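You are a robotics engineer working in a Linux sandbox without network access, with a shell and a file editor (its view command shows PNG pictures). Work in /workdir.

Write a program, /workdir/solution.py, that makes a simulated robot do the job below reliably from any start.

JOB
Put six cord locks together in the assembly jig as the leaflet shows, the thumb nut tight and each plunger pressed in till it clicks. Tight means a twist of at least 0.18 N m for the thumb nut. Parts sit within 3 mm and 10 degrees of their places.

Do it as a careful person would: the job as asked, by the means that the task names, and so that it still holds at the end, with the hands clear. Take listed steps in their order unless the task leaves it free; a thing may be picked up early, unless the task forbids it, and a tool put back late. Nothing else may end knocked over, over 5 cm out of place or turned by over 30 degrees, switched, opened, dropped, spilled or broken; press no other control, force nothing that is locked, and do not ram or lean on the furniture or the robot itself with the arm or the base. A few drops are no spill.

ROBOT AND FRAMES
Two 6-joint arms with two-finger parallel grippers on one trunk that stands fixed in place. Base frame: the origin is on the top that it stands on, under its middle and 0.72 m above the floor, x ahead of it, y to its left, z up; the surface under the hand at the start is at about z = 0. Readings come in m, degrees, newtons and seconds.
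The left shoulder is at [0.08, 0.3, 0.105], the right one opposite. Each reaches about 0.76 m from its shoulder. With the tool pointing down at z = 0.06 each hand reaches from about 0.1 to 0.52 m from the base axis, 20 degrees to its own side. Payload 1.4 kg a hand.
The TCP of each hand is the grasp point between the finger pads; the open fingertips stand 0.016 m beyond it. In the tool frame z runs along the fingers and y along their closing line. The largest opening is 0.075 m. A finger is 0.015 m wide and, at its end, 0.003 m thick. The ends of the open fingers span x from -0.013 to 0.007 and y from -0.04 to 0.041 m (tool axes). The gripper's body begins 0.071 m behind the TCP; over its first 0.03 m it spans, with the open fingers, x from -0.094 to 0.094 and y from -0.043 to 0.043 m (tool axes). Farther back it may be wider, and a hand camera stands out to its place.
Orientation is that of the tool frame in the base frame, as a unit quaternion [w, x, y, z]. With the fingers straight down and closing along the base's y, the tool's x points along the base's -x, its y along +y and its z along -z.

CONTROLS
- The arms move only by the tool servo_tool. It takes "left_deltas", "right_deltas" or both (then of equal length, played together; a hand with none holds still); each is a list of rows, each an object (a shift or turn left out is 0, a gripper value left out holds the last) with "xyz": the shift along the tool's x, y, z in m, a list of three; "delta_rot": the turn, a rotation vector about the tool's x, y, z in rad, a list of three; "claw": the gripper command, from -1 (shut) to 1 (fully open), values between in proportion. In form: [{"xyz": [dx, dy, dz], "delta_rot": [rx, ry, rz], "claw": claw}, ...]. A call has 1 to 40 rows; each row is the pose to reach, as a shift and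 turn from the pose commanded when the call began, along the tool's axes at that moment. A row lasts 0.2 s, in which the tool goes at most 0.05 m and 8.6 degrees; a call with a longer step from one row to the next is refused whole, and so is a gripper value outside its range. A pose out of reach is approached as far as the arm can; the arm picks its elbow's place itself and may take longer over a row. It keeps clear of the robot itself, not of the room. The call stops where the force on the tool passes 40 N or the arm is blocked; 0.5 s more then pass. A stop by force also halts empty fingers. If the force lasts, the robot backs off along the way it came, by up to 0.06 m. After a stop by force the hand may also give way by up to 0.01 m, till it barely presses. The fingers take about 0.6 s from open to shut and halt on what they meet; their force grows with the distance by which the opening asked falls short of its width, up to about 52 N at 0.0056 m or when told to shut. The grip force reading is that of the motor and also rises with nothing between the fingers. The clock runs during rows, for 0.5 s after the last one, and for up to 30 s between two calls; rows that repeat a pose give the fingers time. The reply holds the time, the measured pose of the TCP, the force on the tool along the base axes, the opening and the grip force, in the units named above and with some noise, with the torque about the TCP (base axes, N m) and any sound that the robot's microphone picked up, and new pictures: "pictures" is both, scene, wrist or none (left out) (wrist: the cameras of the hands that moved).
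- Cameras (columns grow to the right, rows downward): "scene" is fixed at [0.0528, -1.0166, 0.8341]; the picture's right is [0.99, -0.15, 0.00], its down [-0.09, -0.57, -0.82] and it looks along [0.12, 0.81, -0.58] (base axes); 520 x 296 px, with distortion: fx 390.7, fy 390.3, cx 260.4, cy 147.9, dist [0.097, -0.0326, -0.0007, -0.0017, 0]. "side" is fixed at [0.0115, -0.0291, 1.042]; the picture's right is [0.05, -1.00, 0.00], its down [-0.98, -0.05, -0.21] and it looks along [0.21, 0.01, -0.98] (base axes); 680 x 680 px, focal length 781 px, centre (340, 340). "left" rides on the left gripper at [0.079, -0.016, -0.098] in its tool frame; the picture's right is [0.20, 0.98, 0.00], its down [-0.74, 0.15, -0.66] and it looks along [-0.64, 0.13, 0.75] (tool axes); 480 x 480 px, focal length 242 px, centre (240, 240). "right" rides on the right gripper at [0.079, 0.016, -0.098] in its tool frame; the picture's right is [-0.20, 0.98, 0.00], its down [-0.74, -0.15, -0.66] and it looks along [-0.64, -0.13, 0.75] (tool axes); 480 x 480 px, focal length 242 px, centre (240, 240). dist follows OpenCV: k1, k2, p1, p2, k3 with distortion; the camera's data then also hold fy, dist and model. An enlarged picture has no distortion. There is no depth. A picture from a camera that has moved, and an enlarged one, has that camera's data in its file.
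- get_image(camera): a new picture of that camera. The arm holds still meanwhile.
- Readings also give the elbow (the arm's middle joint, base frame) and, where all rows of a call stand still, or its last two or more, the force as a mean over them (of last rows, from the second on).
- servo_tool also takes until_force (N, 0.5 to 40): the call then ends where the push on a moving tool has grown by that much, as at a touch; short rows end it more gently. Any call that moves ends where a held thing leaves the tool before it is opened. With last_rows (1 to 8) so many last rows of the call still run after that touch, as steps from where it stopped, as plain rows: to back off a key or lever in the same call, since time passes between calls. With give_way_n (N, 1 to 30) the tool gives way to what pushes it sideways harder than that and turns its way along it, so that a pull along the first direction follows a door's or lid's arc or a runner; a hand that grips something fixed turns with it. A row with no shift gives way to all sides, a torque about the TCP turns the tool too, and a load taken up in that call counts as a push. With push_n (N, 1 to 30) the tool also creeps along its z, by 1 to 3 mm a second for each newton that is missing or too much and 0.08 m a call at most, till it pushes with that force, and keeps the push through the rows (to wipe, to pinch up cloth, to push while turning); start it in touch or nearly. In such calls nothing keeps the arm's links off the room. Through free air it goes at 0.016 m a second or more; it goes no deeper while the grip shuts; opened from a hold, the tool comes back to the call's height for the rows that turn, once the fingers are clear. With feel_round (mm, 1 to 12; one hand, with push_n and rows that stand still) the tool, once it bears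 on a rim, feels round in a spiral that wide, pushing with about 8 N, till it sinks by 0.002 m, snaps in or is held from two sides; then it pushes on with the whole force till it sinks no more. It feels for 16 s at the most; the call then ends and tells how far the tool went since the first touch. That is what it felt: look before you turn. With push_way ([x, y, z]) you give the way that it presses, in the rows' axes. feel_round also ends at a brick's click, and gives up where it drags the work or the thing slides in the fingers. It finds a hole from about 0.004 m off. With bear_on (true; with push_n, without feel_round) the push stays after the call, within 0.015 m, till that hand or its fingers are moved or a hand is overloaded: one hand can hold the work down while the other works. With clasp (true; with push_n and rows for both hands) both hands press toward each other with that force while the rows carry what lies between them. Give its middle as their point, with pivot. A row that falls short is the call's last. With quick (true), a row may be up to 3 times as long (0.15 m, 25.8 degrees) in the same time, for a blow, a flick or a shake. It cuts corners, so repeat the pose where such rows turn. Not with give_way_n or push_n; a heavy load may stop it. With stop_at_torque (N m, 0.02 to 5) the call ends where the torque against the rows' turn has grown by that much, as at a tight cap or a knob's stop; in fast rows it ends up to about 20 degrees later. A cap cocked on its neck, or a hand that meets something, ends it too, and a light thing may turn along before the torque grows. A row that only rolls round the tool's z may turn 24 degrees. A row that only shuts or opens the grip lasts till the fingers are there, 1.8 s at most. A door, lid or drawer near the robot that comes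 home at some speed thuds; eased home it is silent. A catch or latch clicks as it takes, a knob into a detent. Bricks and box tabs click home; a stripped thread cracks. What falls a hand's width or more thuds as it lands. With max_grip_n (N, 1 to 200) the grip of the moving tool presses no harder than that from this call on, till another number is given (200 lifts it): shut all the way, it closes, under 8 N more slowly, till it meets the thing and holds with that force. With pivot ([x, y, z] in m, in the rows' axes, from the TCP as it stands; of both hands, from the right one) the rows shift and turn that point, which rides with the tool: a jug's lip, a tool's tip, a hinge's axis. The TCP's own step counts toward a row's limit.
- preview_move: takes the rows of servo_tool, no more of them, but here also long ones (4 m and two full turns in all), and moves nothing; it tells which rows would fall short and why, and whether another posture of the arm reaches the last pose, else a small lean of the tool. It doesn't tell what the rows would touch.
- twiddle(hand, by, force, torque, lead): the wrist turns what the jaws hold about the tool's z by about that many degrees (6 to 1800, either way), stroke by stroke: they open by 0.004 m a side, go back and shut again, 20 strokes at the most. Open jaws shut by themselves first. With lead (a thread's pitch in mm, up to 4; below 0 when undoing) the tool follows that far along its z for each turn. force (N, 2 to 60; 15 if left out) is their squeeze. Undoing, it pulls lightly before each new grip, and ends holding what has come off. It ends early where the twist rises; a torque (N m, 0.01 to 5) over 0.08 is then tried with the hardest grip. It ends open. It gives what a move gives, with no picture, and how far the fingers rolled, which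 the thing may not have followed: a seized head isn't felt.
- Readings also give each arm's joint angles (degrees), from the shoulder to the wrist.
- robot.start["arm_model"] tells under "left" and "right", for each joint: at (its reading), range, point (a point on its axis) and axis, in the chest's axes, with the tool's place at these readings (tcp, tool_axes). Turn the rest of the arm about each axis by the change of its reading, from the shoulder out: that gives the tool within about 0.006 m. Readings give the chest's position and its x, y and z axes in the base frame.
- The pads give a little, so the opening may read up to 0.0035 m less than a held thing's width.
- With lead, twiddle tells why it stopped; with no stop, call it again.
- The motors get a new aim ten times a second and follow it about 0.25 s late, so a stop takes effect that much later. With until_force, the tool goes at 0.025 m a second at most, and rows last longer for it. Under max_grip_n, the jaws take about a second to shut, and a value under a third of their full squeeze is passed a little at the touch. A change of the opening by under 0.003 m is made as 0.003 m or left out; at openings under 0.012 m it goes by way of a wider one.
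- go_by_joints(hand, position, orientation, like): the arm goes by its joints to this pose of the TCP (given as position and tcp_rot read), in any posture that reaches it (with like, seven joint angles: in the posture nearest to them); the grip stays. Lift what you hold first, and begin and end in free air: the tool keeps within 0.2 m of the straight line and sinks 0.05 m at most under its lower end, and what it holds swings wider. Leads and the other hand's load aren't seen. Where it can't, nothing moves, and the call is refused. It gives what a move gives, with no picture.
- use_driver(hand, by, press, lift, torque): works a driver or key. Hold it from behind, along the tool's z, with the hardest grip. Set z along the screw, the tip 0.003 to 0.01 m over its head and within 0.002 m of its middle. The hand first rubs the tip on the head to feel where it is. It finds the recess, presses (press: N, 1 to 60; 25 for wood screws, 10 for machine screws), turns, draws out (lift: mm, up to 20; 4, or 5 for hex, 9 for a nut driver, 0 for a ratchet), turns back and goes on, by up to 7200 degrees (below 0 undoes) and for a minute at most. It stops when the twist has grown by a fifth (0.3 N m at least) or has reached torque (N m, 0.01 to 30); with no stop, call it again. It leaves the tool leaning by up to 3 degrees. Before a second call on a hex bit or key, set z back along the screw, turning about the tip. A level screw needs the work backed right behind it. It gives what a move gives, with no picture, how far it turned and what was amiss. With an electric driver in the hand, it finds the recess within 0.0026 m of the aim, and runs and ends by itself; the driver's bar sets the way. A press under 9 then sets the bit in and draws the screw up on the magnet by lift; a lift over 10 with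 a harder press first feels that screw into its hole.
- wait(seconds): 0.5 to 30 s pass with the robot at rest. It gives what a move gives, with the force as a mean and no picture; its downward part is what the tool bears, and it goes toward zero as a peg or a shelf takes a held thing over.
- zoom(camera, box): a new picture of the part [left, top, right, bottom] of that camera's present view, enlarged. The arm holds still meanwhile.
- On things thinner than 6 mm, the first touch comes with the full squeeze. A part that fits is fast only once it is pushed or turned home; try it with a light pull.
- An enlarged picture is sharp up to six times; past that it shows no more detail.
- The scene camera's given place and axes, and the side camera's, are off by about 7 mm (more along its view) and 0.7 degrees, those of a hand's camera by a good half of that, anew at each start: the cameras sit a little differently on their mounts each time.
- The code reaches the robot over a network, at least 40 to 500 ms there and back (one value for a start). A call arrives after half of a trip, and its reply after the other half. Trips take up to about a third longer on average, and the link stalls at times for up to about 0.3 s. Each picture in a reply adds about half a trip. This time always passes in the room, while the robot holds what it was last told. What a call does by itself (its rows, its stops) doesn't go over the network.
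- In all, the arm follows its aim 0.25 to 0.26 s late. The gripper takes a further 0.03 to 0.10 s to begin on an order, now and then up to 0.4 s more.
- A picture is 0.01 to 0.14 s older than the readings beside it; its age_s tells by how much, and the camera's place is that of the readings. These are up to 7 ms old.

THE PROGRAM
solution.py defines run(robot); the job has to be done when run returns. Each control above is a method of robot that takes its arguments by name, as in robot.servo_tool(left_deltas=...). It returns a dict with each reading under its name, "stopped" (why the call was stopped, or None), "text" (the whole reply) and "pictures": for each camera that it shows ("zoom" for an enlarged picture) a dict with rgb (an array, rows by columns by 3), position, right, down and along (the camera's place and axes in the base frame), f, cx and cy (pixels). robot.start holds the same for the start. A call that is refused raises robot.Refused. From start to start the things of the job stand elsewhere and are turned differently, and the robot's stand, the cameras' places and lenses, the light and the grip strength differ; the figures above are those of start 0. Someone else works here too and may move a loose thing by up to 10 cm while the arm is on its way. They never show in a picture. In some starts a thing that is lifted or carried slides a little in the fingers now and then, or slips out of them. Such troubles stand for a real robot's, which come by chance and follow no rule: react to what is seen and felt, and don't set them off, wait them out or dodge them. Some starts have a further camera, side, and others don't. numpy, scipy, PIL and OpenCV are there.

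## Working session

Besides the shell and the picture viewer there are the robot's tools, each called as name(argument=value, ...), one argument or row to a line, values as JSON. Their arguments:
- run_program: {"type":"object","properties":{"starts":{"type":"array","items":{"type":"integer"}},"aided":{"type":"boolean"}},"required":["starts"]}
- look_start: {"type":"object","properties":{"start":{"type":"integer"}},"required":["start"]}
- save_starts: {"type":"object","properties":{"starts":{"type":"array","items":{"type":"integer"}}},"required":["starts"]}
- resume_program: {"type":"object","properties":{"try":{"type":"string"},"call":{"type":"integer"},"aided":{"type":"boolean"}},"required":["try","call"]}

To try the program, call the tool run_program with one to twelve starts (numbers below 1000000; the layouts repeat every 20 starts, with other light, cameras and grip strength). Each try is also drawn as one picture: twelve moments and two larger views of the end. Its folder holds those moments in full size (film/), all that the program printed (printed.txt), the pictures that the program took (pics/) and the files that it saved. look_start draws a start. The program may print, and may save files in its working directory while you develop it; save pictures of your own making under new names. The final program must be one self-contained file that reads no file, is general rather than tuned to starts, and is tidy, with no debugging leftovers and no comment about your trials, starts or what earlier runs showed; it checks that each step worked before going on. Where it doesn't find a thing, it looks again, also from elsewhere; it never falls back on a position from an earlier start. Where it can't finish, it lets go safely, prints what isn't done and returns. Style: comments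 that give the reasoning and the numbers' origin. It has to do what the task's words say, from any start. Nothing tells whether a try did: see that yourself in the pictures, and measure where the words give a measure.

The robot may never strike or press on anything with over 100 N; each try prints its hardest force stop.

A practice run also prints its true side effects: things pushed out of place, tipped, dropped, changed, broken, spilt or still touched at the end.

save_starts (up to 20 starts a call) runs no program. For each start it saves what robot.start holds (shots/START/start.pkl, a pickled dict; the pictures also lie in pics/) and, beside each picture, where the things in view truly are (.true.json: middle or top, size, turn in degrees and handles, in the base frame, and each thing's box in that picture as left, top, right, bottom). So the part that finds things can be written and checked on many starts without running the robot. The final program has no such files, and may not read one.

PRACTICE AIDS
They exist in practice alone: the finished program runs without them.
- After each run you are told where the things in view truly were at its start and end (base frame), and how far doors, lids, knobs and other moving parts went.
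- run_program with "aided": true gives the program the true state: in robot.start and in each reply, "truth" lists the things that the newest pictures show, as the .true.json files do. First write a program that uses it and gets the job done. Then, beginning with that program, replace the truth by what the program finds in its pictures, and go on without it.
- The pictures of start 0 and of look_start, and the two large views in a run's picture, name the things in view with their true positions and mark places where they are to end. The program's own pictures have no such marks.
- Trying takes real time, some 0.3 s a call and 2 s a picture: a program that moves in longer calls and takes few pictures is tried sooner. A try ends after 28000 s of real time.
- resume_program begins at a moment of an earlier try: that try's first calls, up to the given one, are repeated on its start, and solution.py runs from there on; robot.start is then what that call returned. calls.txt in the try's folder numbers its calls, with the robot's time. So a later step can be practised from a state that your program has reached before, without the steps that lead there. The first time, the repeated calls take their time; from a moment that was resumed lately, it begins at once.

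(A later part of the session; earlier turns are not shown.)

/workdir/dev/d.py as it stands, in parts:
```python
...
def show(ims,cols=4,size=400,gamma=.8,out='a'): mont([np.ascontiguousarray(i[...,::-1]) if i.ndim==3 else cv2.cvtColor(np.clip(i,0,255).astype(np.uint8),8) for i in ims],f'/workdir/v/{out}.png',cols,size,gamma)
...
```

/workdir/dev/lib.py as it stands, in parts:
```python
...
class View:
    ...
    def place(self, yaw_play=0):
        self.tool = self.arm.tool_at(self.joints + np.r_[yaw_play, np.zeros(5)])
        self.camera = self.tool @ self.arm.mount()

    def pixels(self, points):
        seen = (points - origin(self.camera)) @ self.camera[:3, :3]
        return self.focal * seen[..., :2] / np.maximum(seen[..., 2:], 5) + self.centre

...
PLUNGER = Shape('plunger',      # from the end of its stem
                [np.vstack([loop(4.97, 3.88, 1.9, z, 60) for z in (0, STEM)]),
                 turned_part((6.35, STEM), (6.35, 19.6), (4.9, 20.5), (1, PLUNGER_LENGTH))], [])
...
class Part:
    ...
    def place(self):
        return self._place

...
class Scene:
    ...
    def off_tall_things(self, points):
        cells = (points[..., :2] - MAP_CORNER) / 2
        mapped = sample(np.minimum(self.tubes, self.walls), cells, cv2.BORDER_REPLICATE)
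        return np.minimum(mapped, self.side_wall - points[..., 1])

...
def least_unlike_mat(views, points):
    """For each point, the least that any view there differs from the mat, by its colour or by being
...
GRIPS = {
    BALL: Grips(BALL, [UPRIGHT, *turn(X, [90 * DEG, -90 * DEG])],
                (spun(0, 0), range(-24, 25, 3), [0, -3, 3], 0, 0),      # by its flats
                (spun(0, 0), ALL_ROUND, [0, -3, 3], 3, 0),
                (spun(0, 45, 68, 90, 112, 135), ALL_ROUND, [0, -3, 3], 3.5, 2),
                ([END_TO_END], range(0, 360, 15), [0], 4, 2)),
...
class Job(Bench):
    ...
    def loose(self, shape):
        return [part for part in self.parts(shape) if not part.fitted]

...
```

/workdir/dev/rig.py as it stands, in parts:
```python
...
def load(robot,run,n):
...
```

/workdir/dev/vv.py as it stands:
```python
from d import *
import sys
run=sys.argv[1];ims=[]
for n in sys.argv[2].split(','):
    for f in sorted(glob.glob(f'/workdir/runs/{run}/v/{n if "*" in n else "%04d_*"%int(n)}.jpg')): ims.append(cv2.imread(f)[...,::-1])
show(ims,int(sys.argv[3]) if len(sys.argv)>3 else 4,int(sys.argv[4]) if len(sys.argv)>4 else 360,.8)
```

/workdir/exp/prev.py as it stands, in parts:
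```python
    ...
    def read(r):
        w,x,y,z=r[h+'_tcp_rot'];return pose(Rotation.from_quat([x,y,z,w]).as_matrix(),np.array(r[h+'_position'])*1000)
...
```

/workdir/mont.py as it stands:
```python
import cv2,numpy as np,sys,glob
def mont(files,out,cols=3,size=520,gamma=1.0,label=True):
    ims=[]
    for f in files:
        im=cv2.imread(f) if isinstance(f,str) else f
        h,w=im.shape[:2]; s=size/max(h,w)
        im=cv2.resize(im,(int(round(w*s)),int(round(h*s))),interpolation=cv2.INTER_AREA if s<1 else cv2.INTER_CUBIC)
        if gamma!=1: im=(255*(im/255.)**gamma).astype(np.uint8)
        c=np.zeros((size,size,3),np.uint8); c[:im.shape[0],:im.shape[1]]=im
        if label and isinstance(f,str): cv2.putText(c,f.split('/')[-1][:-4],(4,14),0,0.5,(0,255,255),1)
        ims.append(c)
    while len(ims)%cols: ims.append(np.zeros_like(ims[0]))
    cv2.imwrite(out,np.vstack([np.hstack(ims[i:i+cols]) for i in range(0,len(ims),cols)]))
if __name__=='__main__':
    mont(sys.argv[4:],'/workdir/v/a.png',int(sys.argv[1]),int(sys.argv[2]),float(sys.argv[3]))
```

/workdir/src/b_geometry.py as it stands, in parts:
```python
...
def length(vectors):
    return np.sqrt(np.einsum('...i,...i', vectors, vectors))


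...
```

run_program(
  starts=[201,202,203,204],
  aided=true,
)

```text
start 201: the program ran to its end; ended at 1840 s after 1063 calls; force stops 0; side effects: none; picture: runs/033_start201/film.png
truly, at the start (base frame, m): keeper bar middle [0.389, 0.211, 0.006], turned -93.0 degrees; cord lock ball middle [0.259, 0.164, 0.01], turned 113.0 degrees; small spring middle [0.34, 0.144, 0.005], turned 58.0 degrees; cord lock ball middle [0.229, 0.436, 0.01], turned -37.0 degrees; cord lock ball middle [0.419, -0.084, 0.01], turned 97.0 degrees; cord lock ball middle [0.201, 0.306, 0.01], turned -63.0 degrees; cord lock ball middle [0.414, 0.012, 0.01], turned -132.0 degrees; small spring middle [0.447, 0.176, 0.005], turned 165.0 degrees; cord lock ball middle [0.409, -0.031, 0.01], turned -67.0 degrees; thumb nut middle [0.232, -0.116, 0.008], turned -80.0 degrees; loose plunger middle [0.317, -0.202, 0.006], turned 110.0 degrees; loose plunger middle [0.44, -0.144, 0.006], turned 19.0 degrees; loose plunger middle [0.129, 0.041, 0.006], turned -63.0 degrees; loose plunger middle [0.306, 0.084, 0.006], turned -178.0 degrees; loose plunger middle [0.449, -0.211, 0.006], turned -87.0 degrees; loose plunger middle [0.152, -0.141, 0.006], turned 11.0 degrees
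truly, at the end (base frame, m): keeper bar middle [0.22, 0.073, 0.024], turned 90.0 degrees; cord lock ball middle [0.22, 0.146, 0.019], turned 90.0 degrees; cord lock ball middle [0.22, 0.114, 0.019], turned -90.0 degrees; cord lock ball middle [0.22, 0.032, 0.019], turned 90.0 degrees; cord lock ball middle [0.22, 0.178, 0.019], turned -90.0 degrees; cord lock ball middle [0.22, 0.0, 0.019], turned -90.0 degrees; cord lock ball middle [0.22, -0.032, 0.019], turned 90.0 degrees; thumb nut middle [0.22, 0.073, 0.038], turned -108.0 degrees; loose plunger middle [0.317, -0.202, 0.006], turned 110.0 degrees; loose plunger middle [0.22, -0.032, 0.032], turned 90.0 degrees; loose plunger middle [0.22, 0.146, 0.032], turned -90.0 degrees; loose plunger middle [0.22, 0.178, 0.032], turned 90.0 degrees; loose plunger middle [0.214, 0.114, 0.035], turned 89.0 degrees; loose plunger middle [0.229, -0.128, 0.006], turned -1.0 degrees; sample tube middle [0.261, -0.233, 0.033], turned -78.0 degrees; sample tube middle [0.327, -0.232, 0.033], turned 47.0 degrees
ABORT SystemError('time cap')
troubles 10 real 1780 cpu 98

start 202: the program ran to its end; ended at 1406 s after 1063 calls; force stops 0; side effects: none; picture: runs/033_start202/film.png
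truly, at the start (base frame, m): keeper bar middle [0.462, 0.114, 0.006], turned -96.0 degrees; cord lock ball middle [0.331, 0.308, 0.01], turned -6.0 degrees; small spring middle [0.499, -0.184, 0.005], turned 24.0 degrees; cord lock ball middle [0.419, 0.317, 0.01], turned -26.0 degrees; cord lock ball middle [0.225, 0.009, 0.01], turned -60.0 degrees; cord lock ball middle [0.312, -0.071, 0.01], turned -101.0 degrees; small spring middle [0.208, -0.094, 0.005], turned -77.0 degrees; cord lock ball middle [0.177, 0.234, 0.01], turned -104.0 degrees; small spring middle [0.479, -0.088, 0.005], turned 140.0 degrees; cord lock ball middle [0.22, 0.128, 0.01], turned -86.0 degrees; small spring middle [0.433, -0.046, 0.005], turned 15.0 degrees; thumb nut middle [0.129, -0.107, 0.008], turned 111.0 degrees; loose plunger middle [0.335, 0.027, 0.006], turned 1.0 degrees; loose plunger middle [0.259, -0.225, 0.006], turned 145.0 degrees; loose plunger middle [0.127, -0.168, 0.006], turned -128.0 degrees; loose plunger middle [0.212, -0.032, 0.006], turned -7.0 degrees
truly, at the end (base frame, m): keeper bar middle [0.27, 0.022, 0.024], turned 90.0 degrees; cord lock ball middle [0.27, 0.063, 0.019], turned -90.0 degrees; small spring middle [0.27, 0.127, 0.016], turned 17.0 degrees; cord lock ball middle [0.27, 0.127, 0.019], turned -90.0 degrees; small spring middle [0.27, 0.096, 0.016], turned -22.0 degrees; cord lock ball middle [0.27, -0.019, 0.019], turned -89.0 degrees; cord lock ball middle [0.27, -0.083, 0.019], turned -90.0 degrees; small spring middle [0.27, -0.083, 0.016], turned -134.0 degrees; cord lock ball middle [0.27, -0.051, 0.019], turned -90.0 degrees; small spring middle [0.27, 0.064, 0.016], turned -166.0 degrees; cord lock ball middle [0.27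, 0.095, 0.019], turned -90.0 degrees; small spring middle [0.27, -0.019, 0.016], turned -163.0 degrees; thumb nut middle [0.27, 0.022, 0.038], turned -20.0 degrees; loose plunger middle [0.342, 0.018, 0.006], turned -85.0 degrees; loose plunger middle [0.27, -0.051, 0.032], turned -88.0 degrees; loose plunger middle [0.27, -0.083, 0.032], turned -89.0 degrees
ABORT SystemError('time cap')
troubles 12 real 1401 cpu 83

start 203: the program ran to its end; ended at 2402 s after 1313 calls; force stops 0; side effects: none; picture: runs/033_start203/film.png
truly, at the start (base frame, m): keeper bar middle [0.44, 0.148, 0.006], turned -90.0 degrees; cord lock ball middle [0.373, 0.017, 0.01], turned -128.0 degrees; small spring middle [0.193, 0.127, 0.005], turned 90.0 degrees; cord lock ball middle [0.499, 0.163, 0.01], turned 68.0 degrees; small spring middle [0.499, -0.029, 0.005], turned -162.0 degrees; cord lock ball middle [0.324, -0.055, 0.01], turned -90.0 degrees; small spring middle [0.185, 0.176, 0.005], turned 45.0 degrees; cord lock ball middle [0.384, 0.343, 0.01], turned -12.0 degrees; small spring middle [0.316, 0.039, 0.005], turned 45.0 degrees; cord lock ball middle [0.312, 0.079, 0.01], turned -140.0 degrees; small spring middle [0.187, -0.039, 0.005], turned -83.0 degrees; cord lock ball middle [0.231, 0.099, 0.01], turned 46.0 degrees; small spring middle [0.466, -0.178, 0.005], turned -130.0 degrees; thumb nut middle [0.134, -0.199, 0.008], turned 28.0 degrees; loose plunger middle [0.173, 0.027, 0.006], turned -79.0 degrees; loose plunger middle [0.49, -0.096, 0.006], turned 90.0 degrees
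truly, at the end (base frame, m): keeper bar middle [0.27, 0.023, 0.024], turned 90.0 degrees; cord lock ball middle [0.27, 0.128, 0.019], turned 91.0 degrees; small spring middle [0.27, 0.127, 0.016], turned 137.0 degrees; cord lock ball middle [0.27, -0.082, 0.019], turned 90.0 degrees; small spring middle [0.27, -0.017, 0.016], turned 135.0 degrees; cord lock ball middle [0.27, -0.05, 0.019], turned -91.0 degrees; small spring middle [0.271, 0.097, 0.016], turned -12.0 degrees; cord lock ball middle [0.27, -0.018, 0.019], turned -91.0 degrees; small spring middle [0.27, 0.064, 0.016], turned -61.0 degrees; cord lock ball middle [0.27, 0.064, 0.019], turned 91.0 degrees; small spring middle [0.27, -0.051, 0.016], turned -171.0 degrees; cord lock ball middle [0.27, 0.096, 0.019], turned -89.0 degrees; thumb nut middle [0.27, 0.023, 0.038], turned 82.0 degrees; loose plunger middle [0.27, 0.096, 0.032], turned 91.0 degrees; loose plunger middle [0.27, 0.064, 0.032], turned -88.0 degrees; loose plunger middle [0.27, -0.082, 0.032], turned 90.0 degrees
All six cord locks are put together.
troubles 2 real 2205 cpu 126

start 204: the program ran to its end; ended at 1483 s after 982 calls; force stops 0; side effects: none; picture: runs/033_start204/film.png
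truly, at the start (base frame, m): keeper bar middle [0.44, 0.248, 0.006], turned -90.0 degrees; cord lock ball middle [0.393, 0.165, 0.01], turned 54.0 degrees; small spring middle [0.331, -0.087, 0.005], turned -86.0 degrees; cord lock ball middle [0.334, 0.474, 0.01], turned -109.0 degrees; cord lock ball middle [0.307, 0.106, 0.01], turned 22.0 degrees; small spring middle [0.488, 0.085, 0.005], turned -123.0 degrees; cord lock ball middle [0.139, 0.371, 0.01], turned 141.0 degrees; cord lock ball middle [0.436, 0.009, 0.009], turned 88.0 degrees; small spring middle [0.499, 0.128, 0.005], turned 173.0 degrees; cord lock ball middle [0.229, 0.051, 0.01], turned -14.0 degrees; small spring middle [0.485, -0.048, 0.005], turned -88.0 degrees; thumb nut middle [0.465, -0.097, 0.008], turned 13.0 degrees; loose plunger middle [0.219, -0.059, 0.006], turned -73.0 degrees; loose plunger middle [0.165, -0.015, 0.006], turned 38.0 degrees; loose plunger middle [0.1, 0.147, 0.006], turned 109.0 degrees; loose plunger middle [0.492, 0.293, 0.006], turned -68.0 degrees
truly, at the end (base frame, m): keeper bar middle [0.27, 0.122, 0.024], turned 90.0 degrees; cord lock ball middle [0.27, 0.195, 0.019], turned 92.0 degrees; small spring middle [0.271, 0.048, 0.03], turned 10.0 degrees; cord lock ball middle [0.27, 0.049, 0.019], turned 90.0 degrees; cord lock ball middle [0.27, 0.081, 0.019], turned -89.0 degrees; cord lock ball middle [0.27, 0.227, 0.019], turned -90.0 degrees; cord lock ball middle [0.27, 0.018, 0.019], turned 90.0 degrees; small spring middle [0.27, 0.195, 0.016], turned -162.0 degrees; cord lock ball middle [0.27, 0.164, 0.019], turned -91.0 degrees; small spring middle [0.27, 0.229, 0.016], turned -107.0 degrees; thumb nut middle [0.27, 0.122, 0.038],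 turned 24.0 degrees; loose plunger middle [0.219, -0.059, 0.006], turned -73.0 degrees; loose plunger middle [0.165, -0.015, 0.006], turned 38.0 degrees; loose plunger middle [0.1, 0.147, 0.006], turned 109.0 degrees; loose plunger middle [0.492, 0.293, 0.006], turned -68.0 degrees; loose plunger middle [0.458, 0.072, 0.006], turned 44.0 degrees
Stopped: no hand can get at the spring. Still to do: fit the spring -73 mm along the jig, fit the plunger -105 mm along the jig, fit the plunger -73 mm along the jig, fit the plunger -41 mm along the jig, fit the plunger 41 mm along the jig, fit the plunger 73 mm along the jig, fit the plunger 105 m
ABORT SystemError('time cap')
troubles 20 real 1495 cpu 125
```

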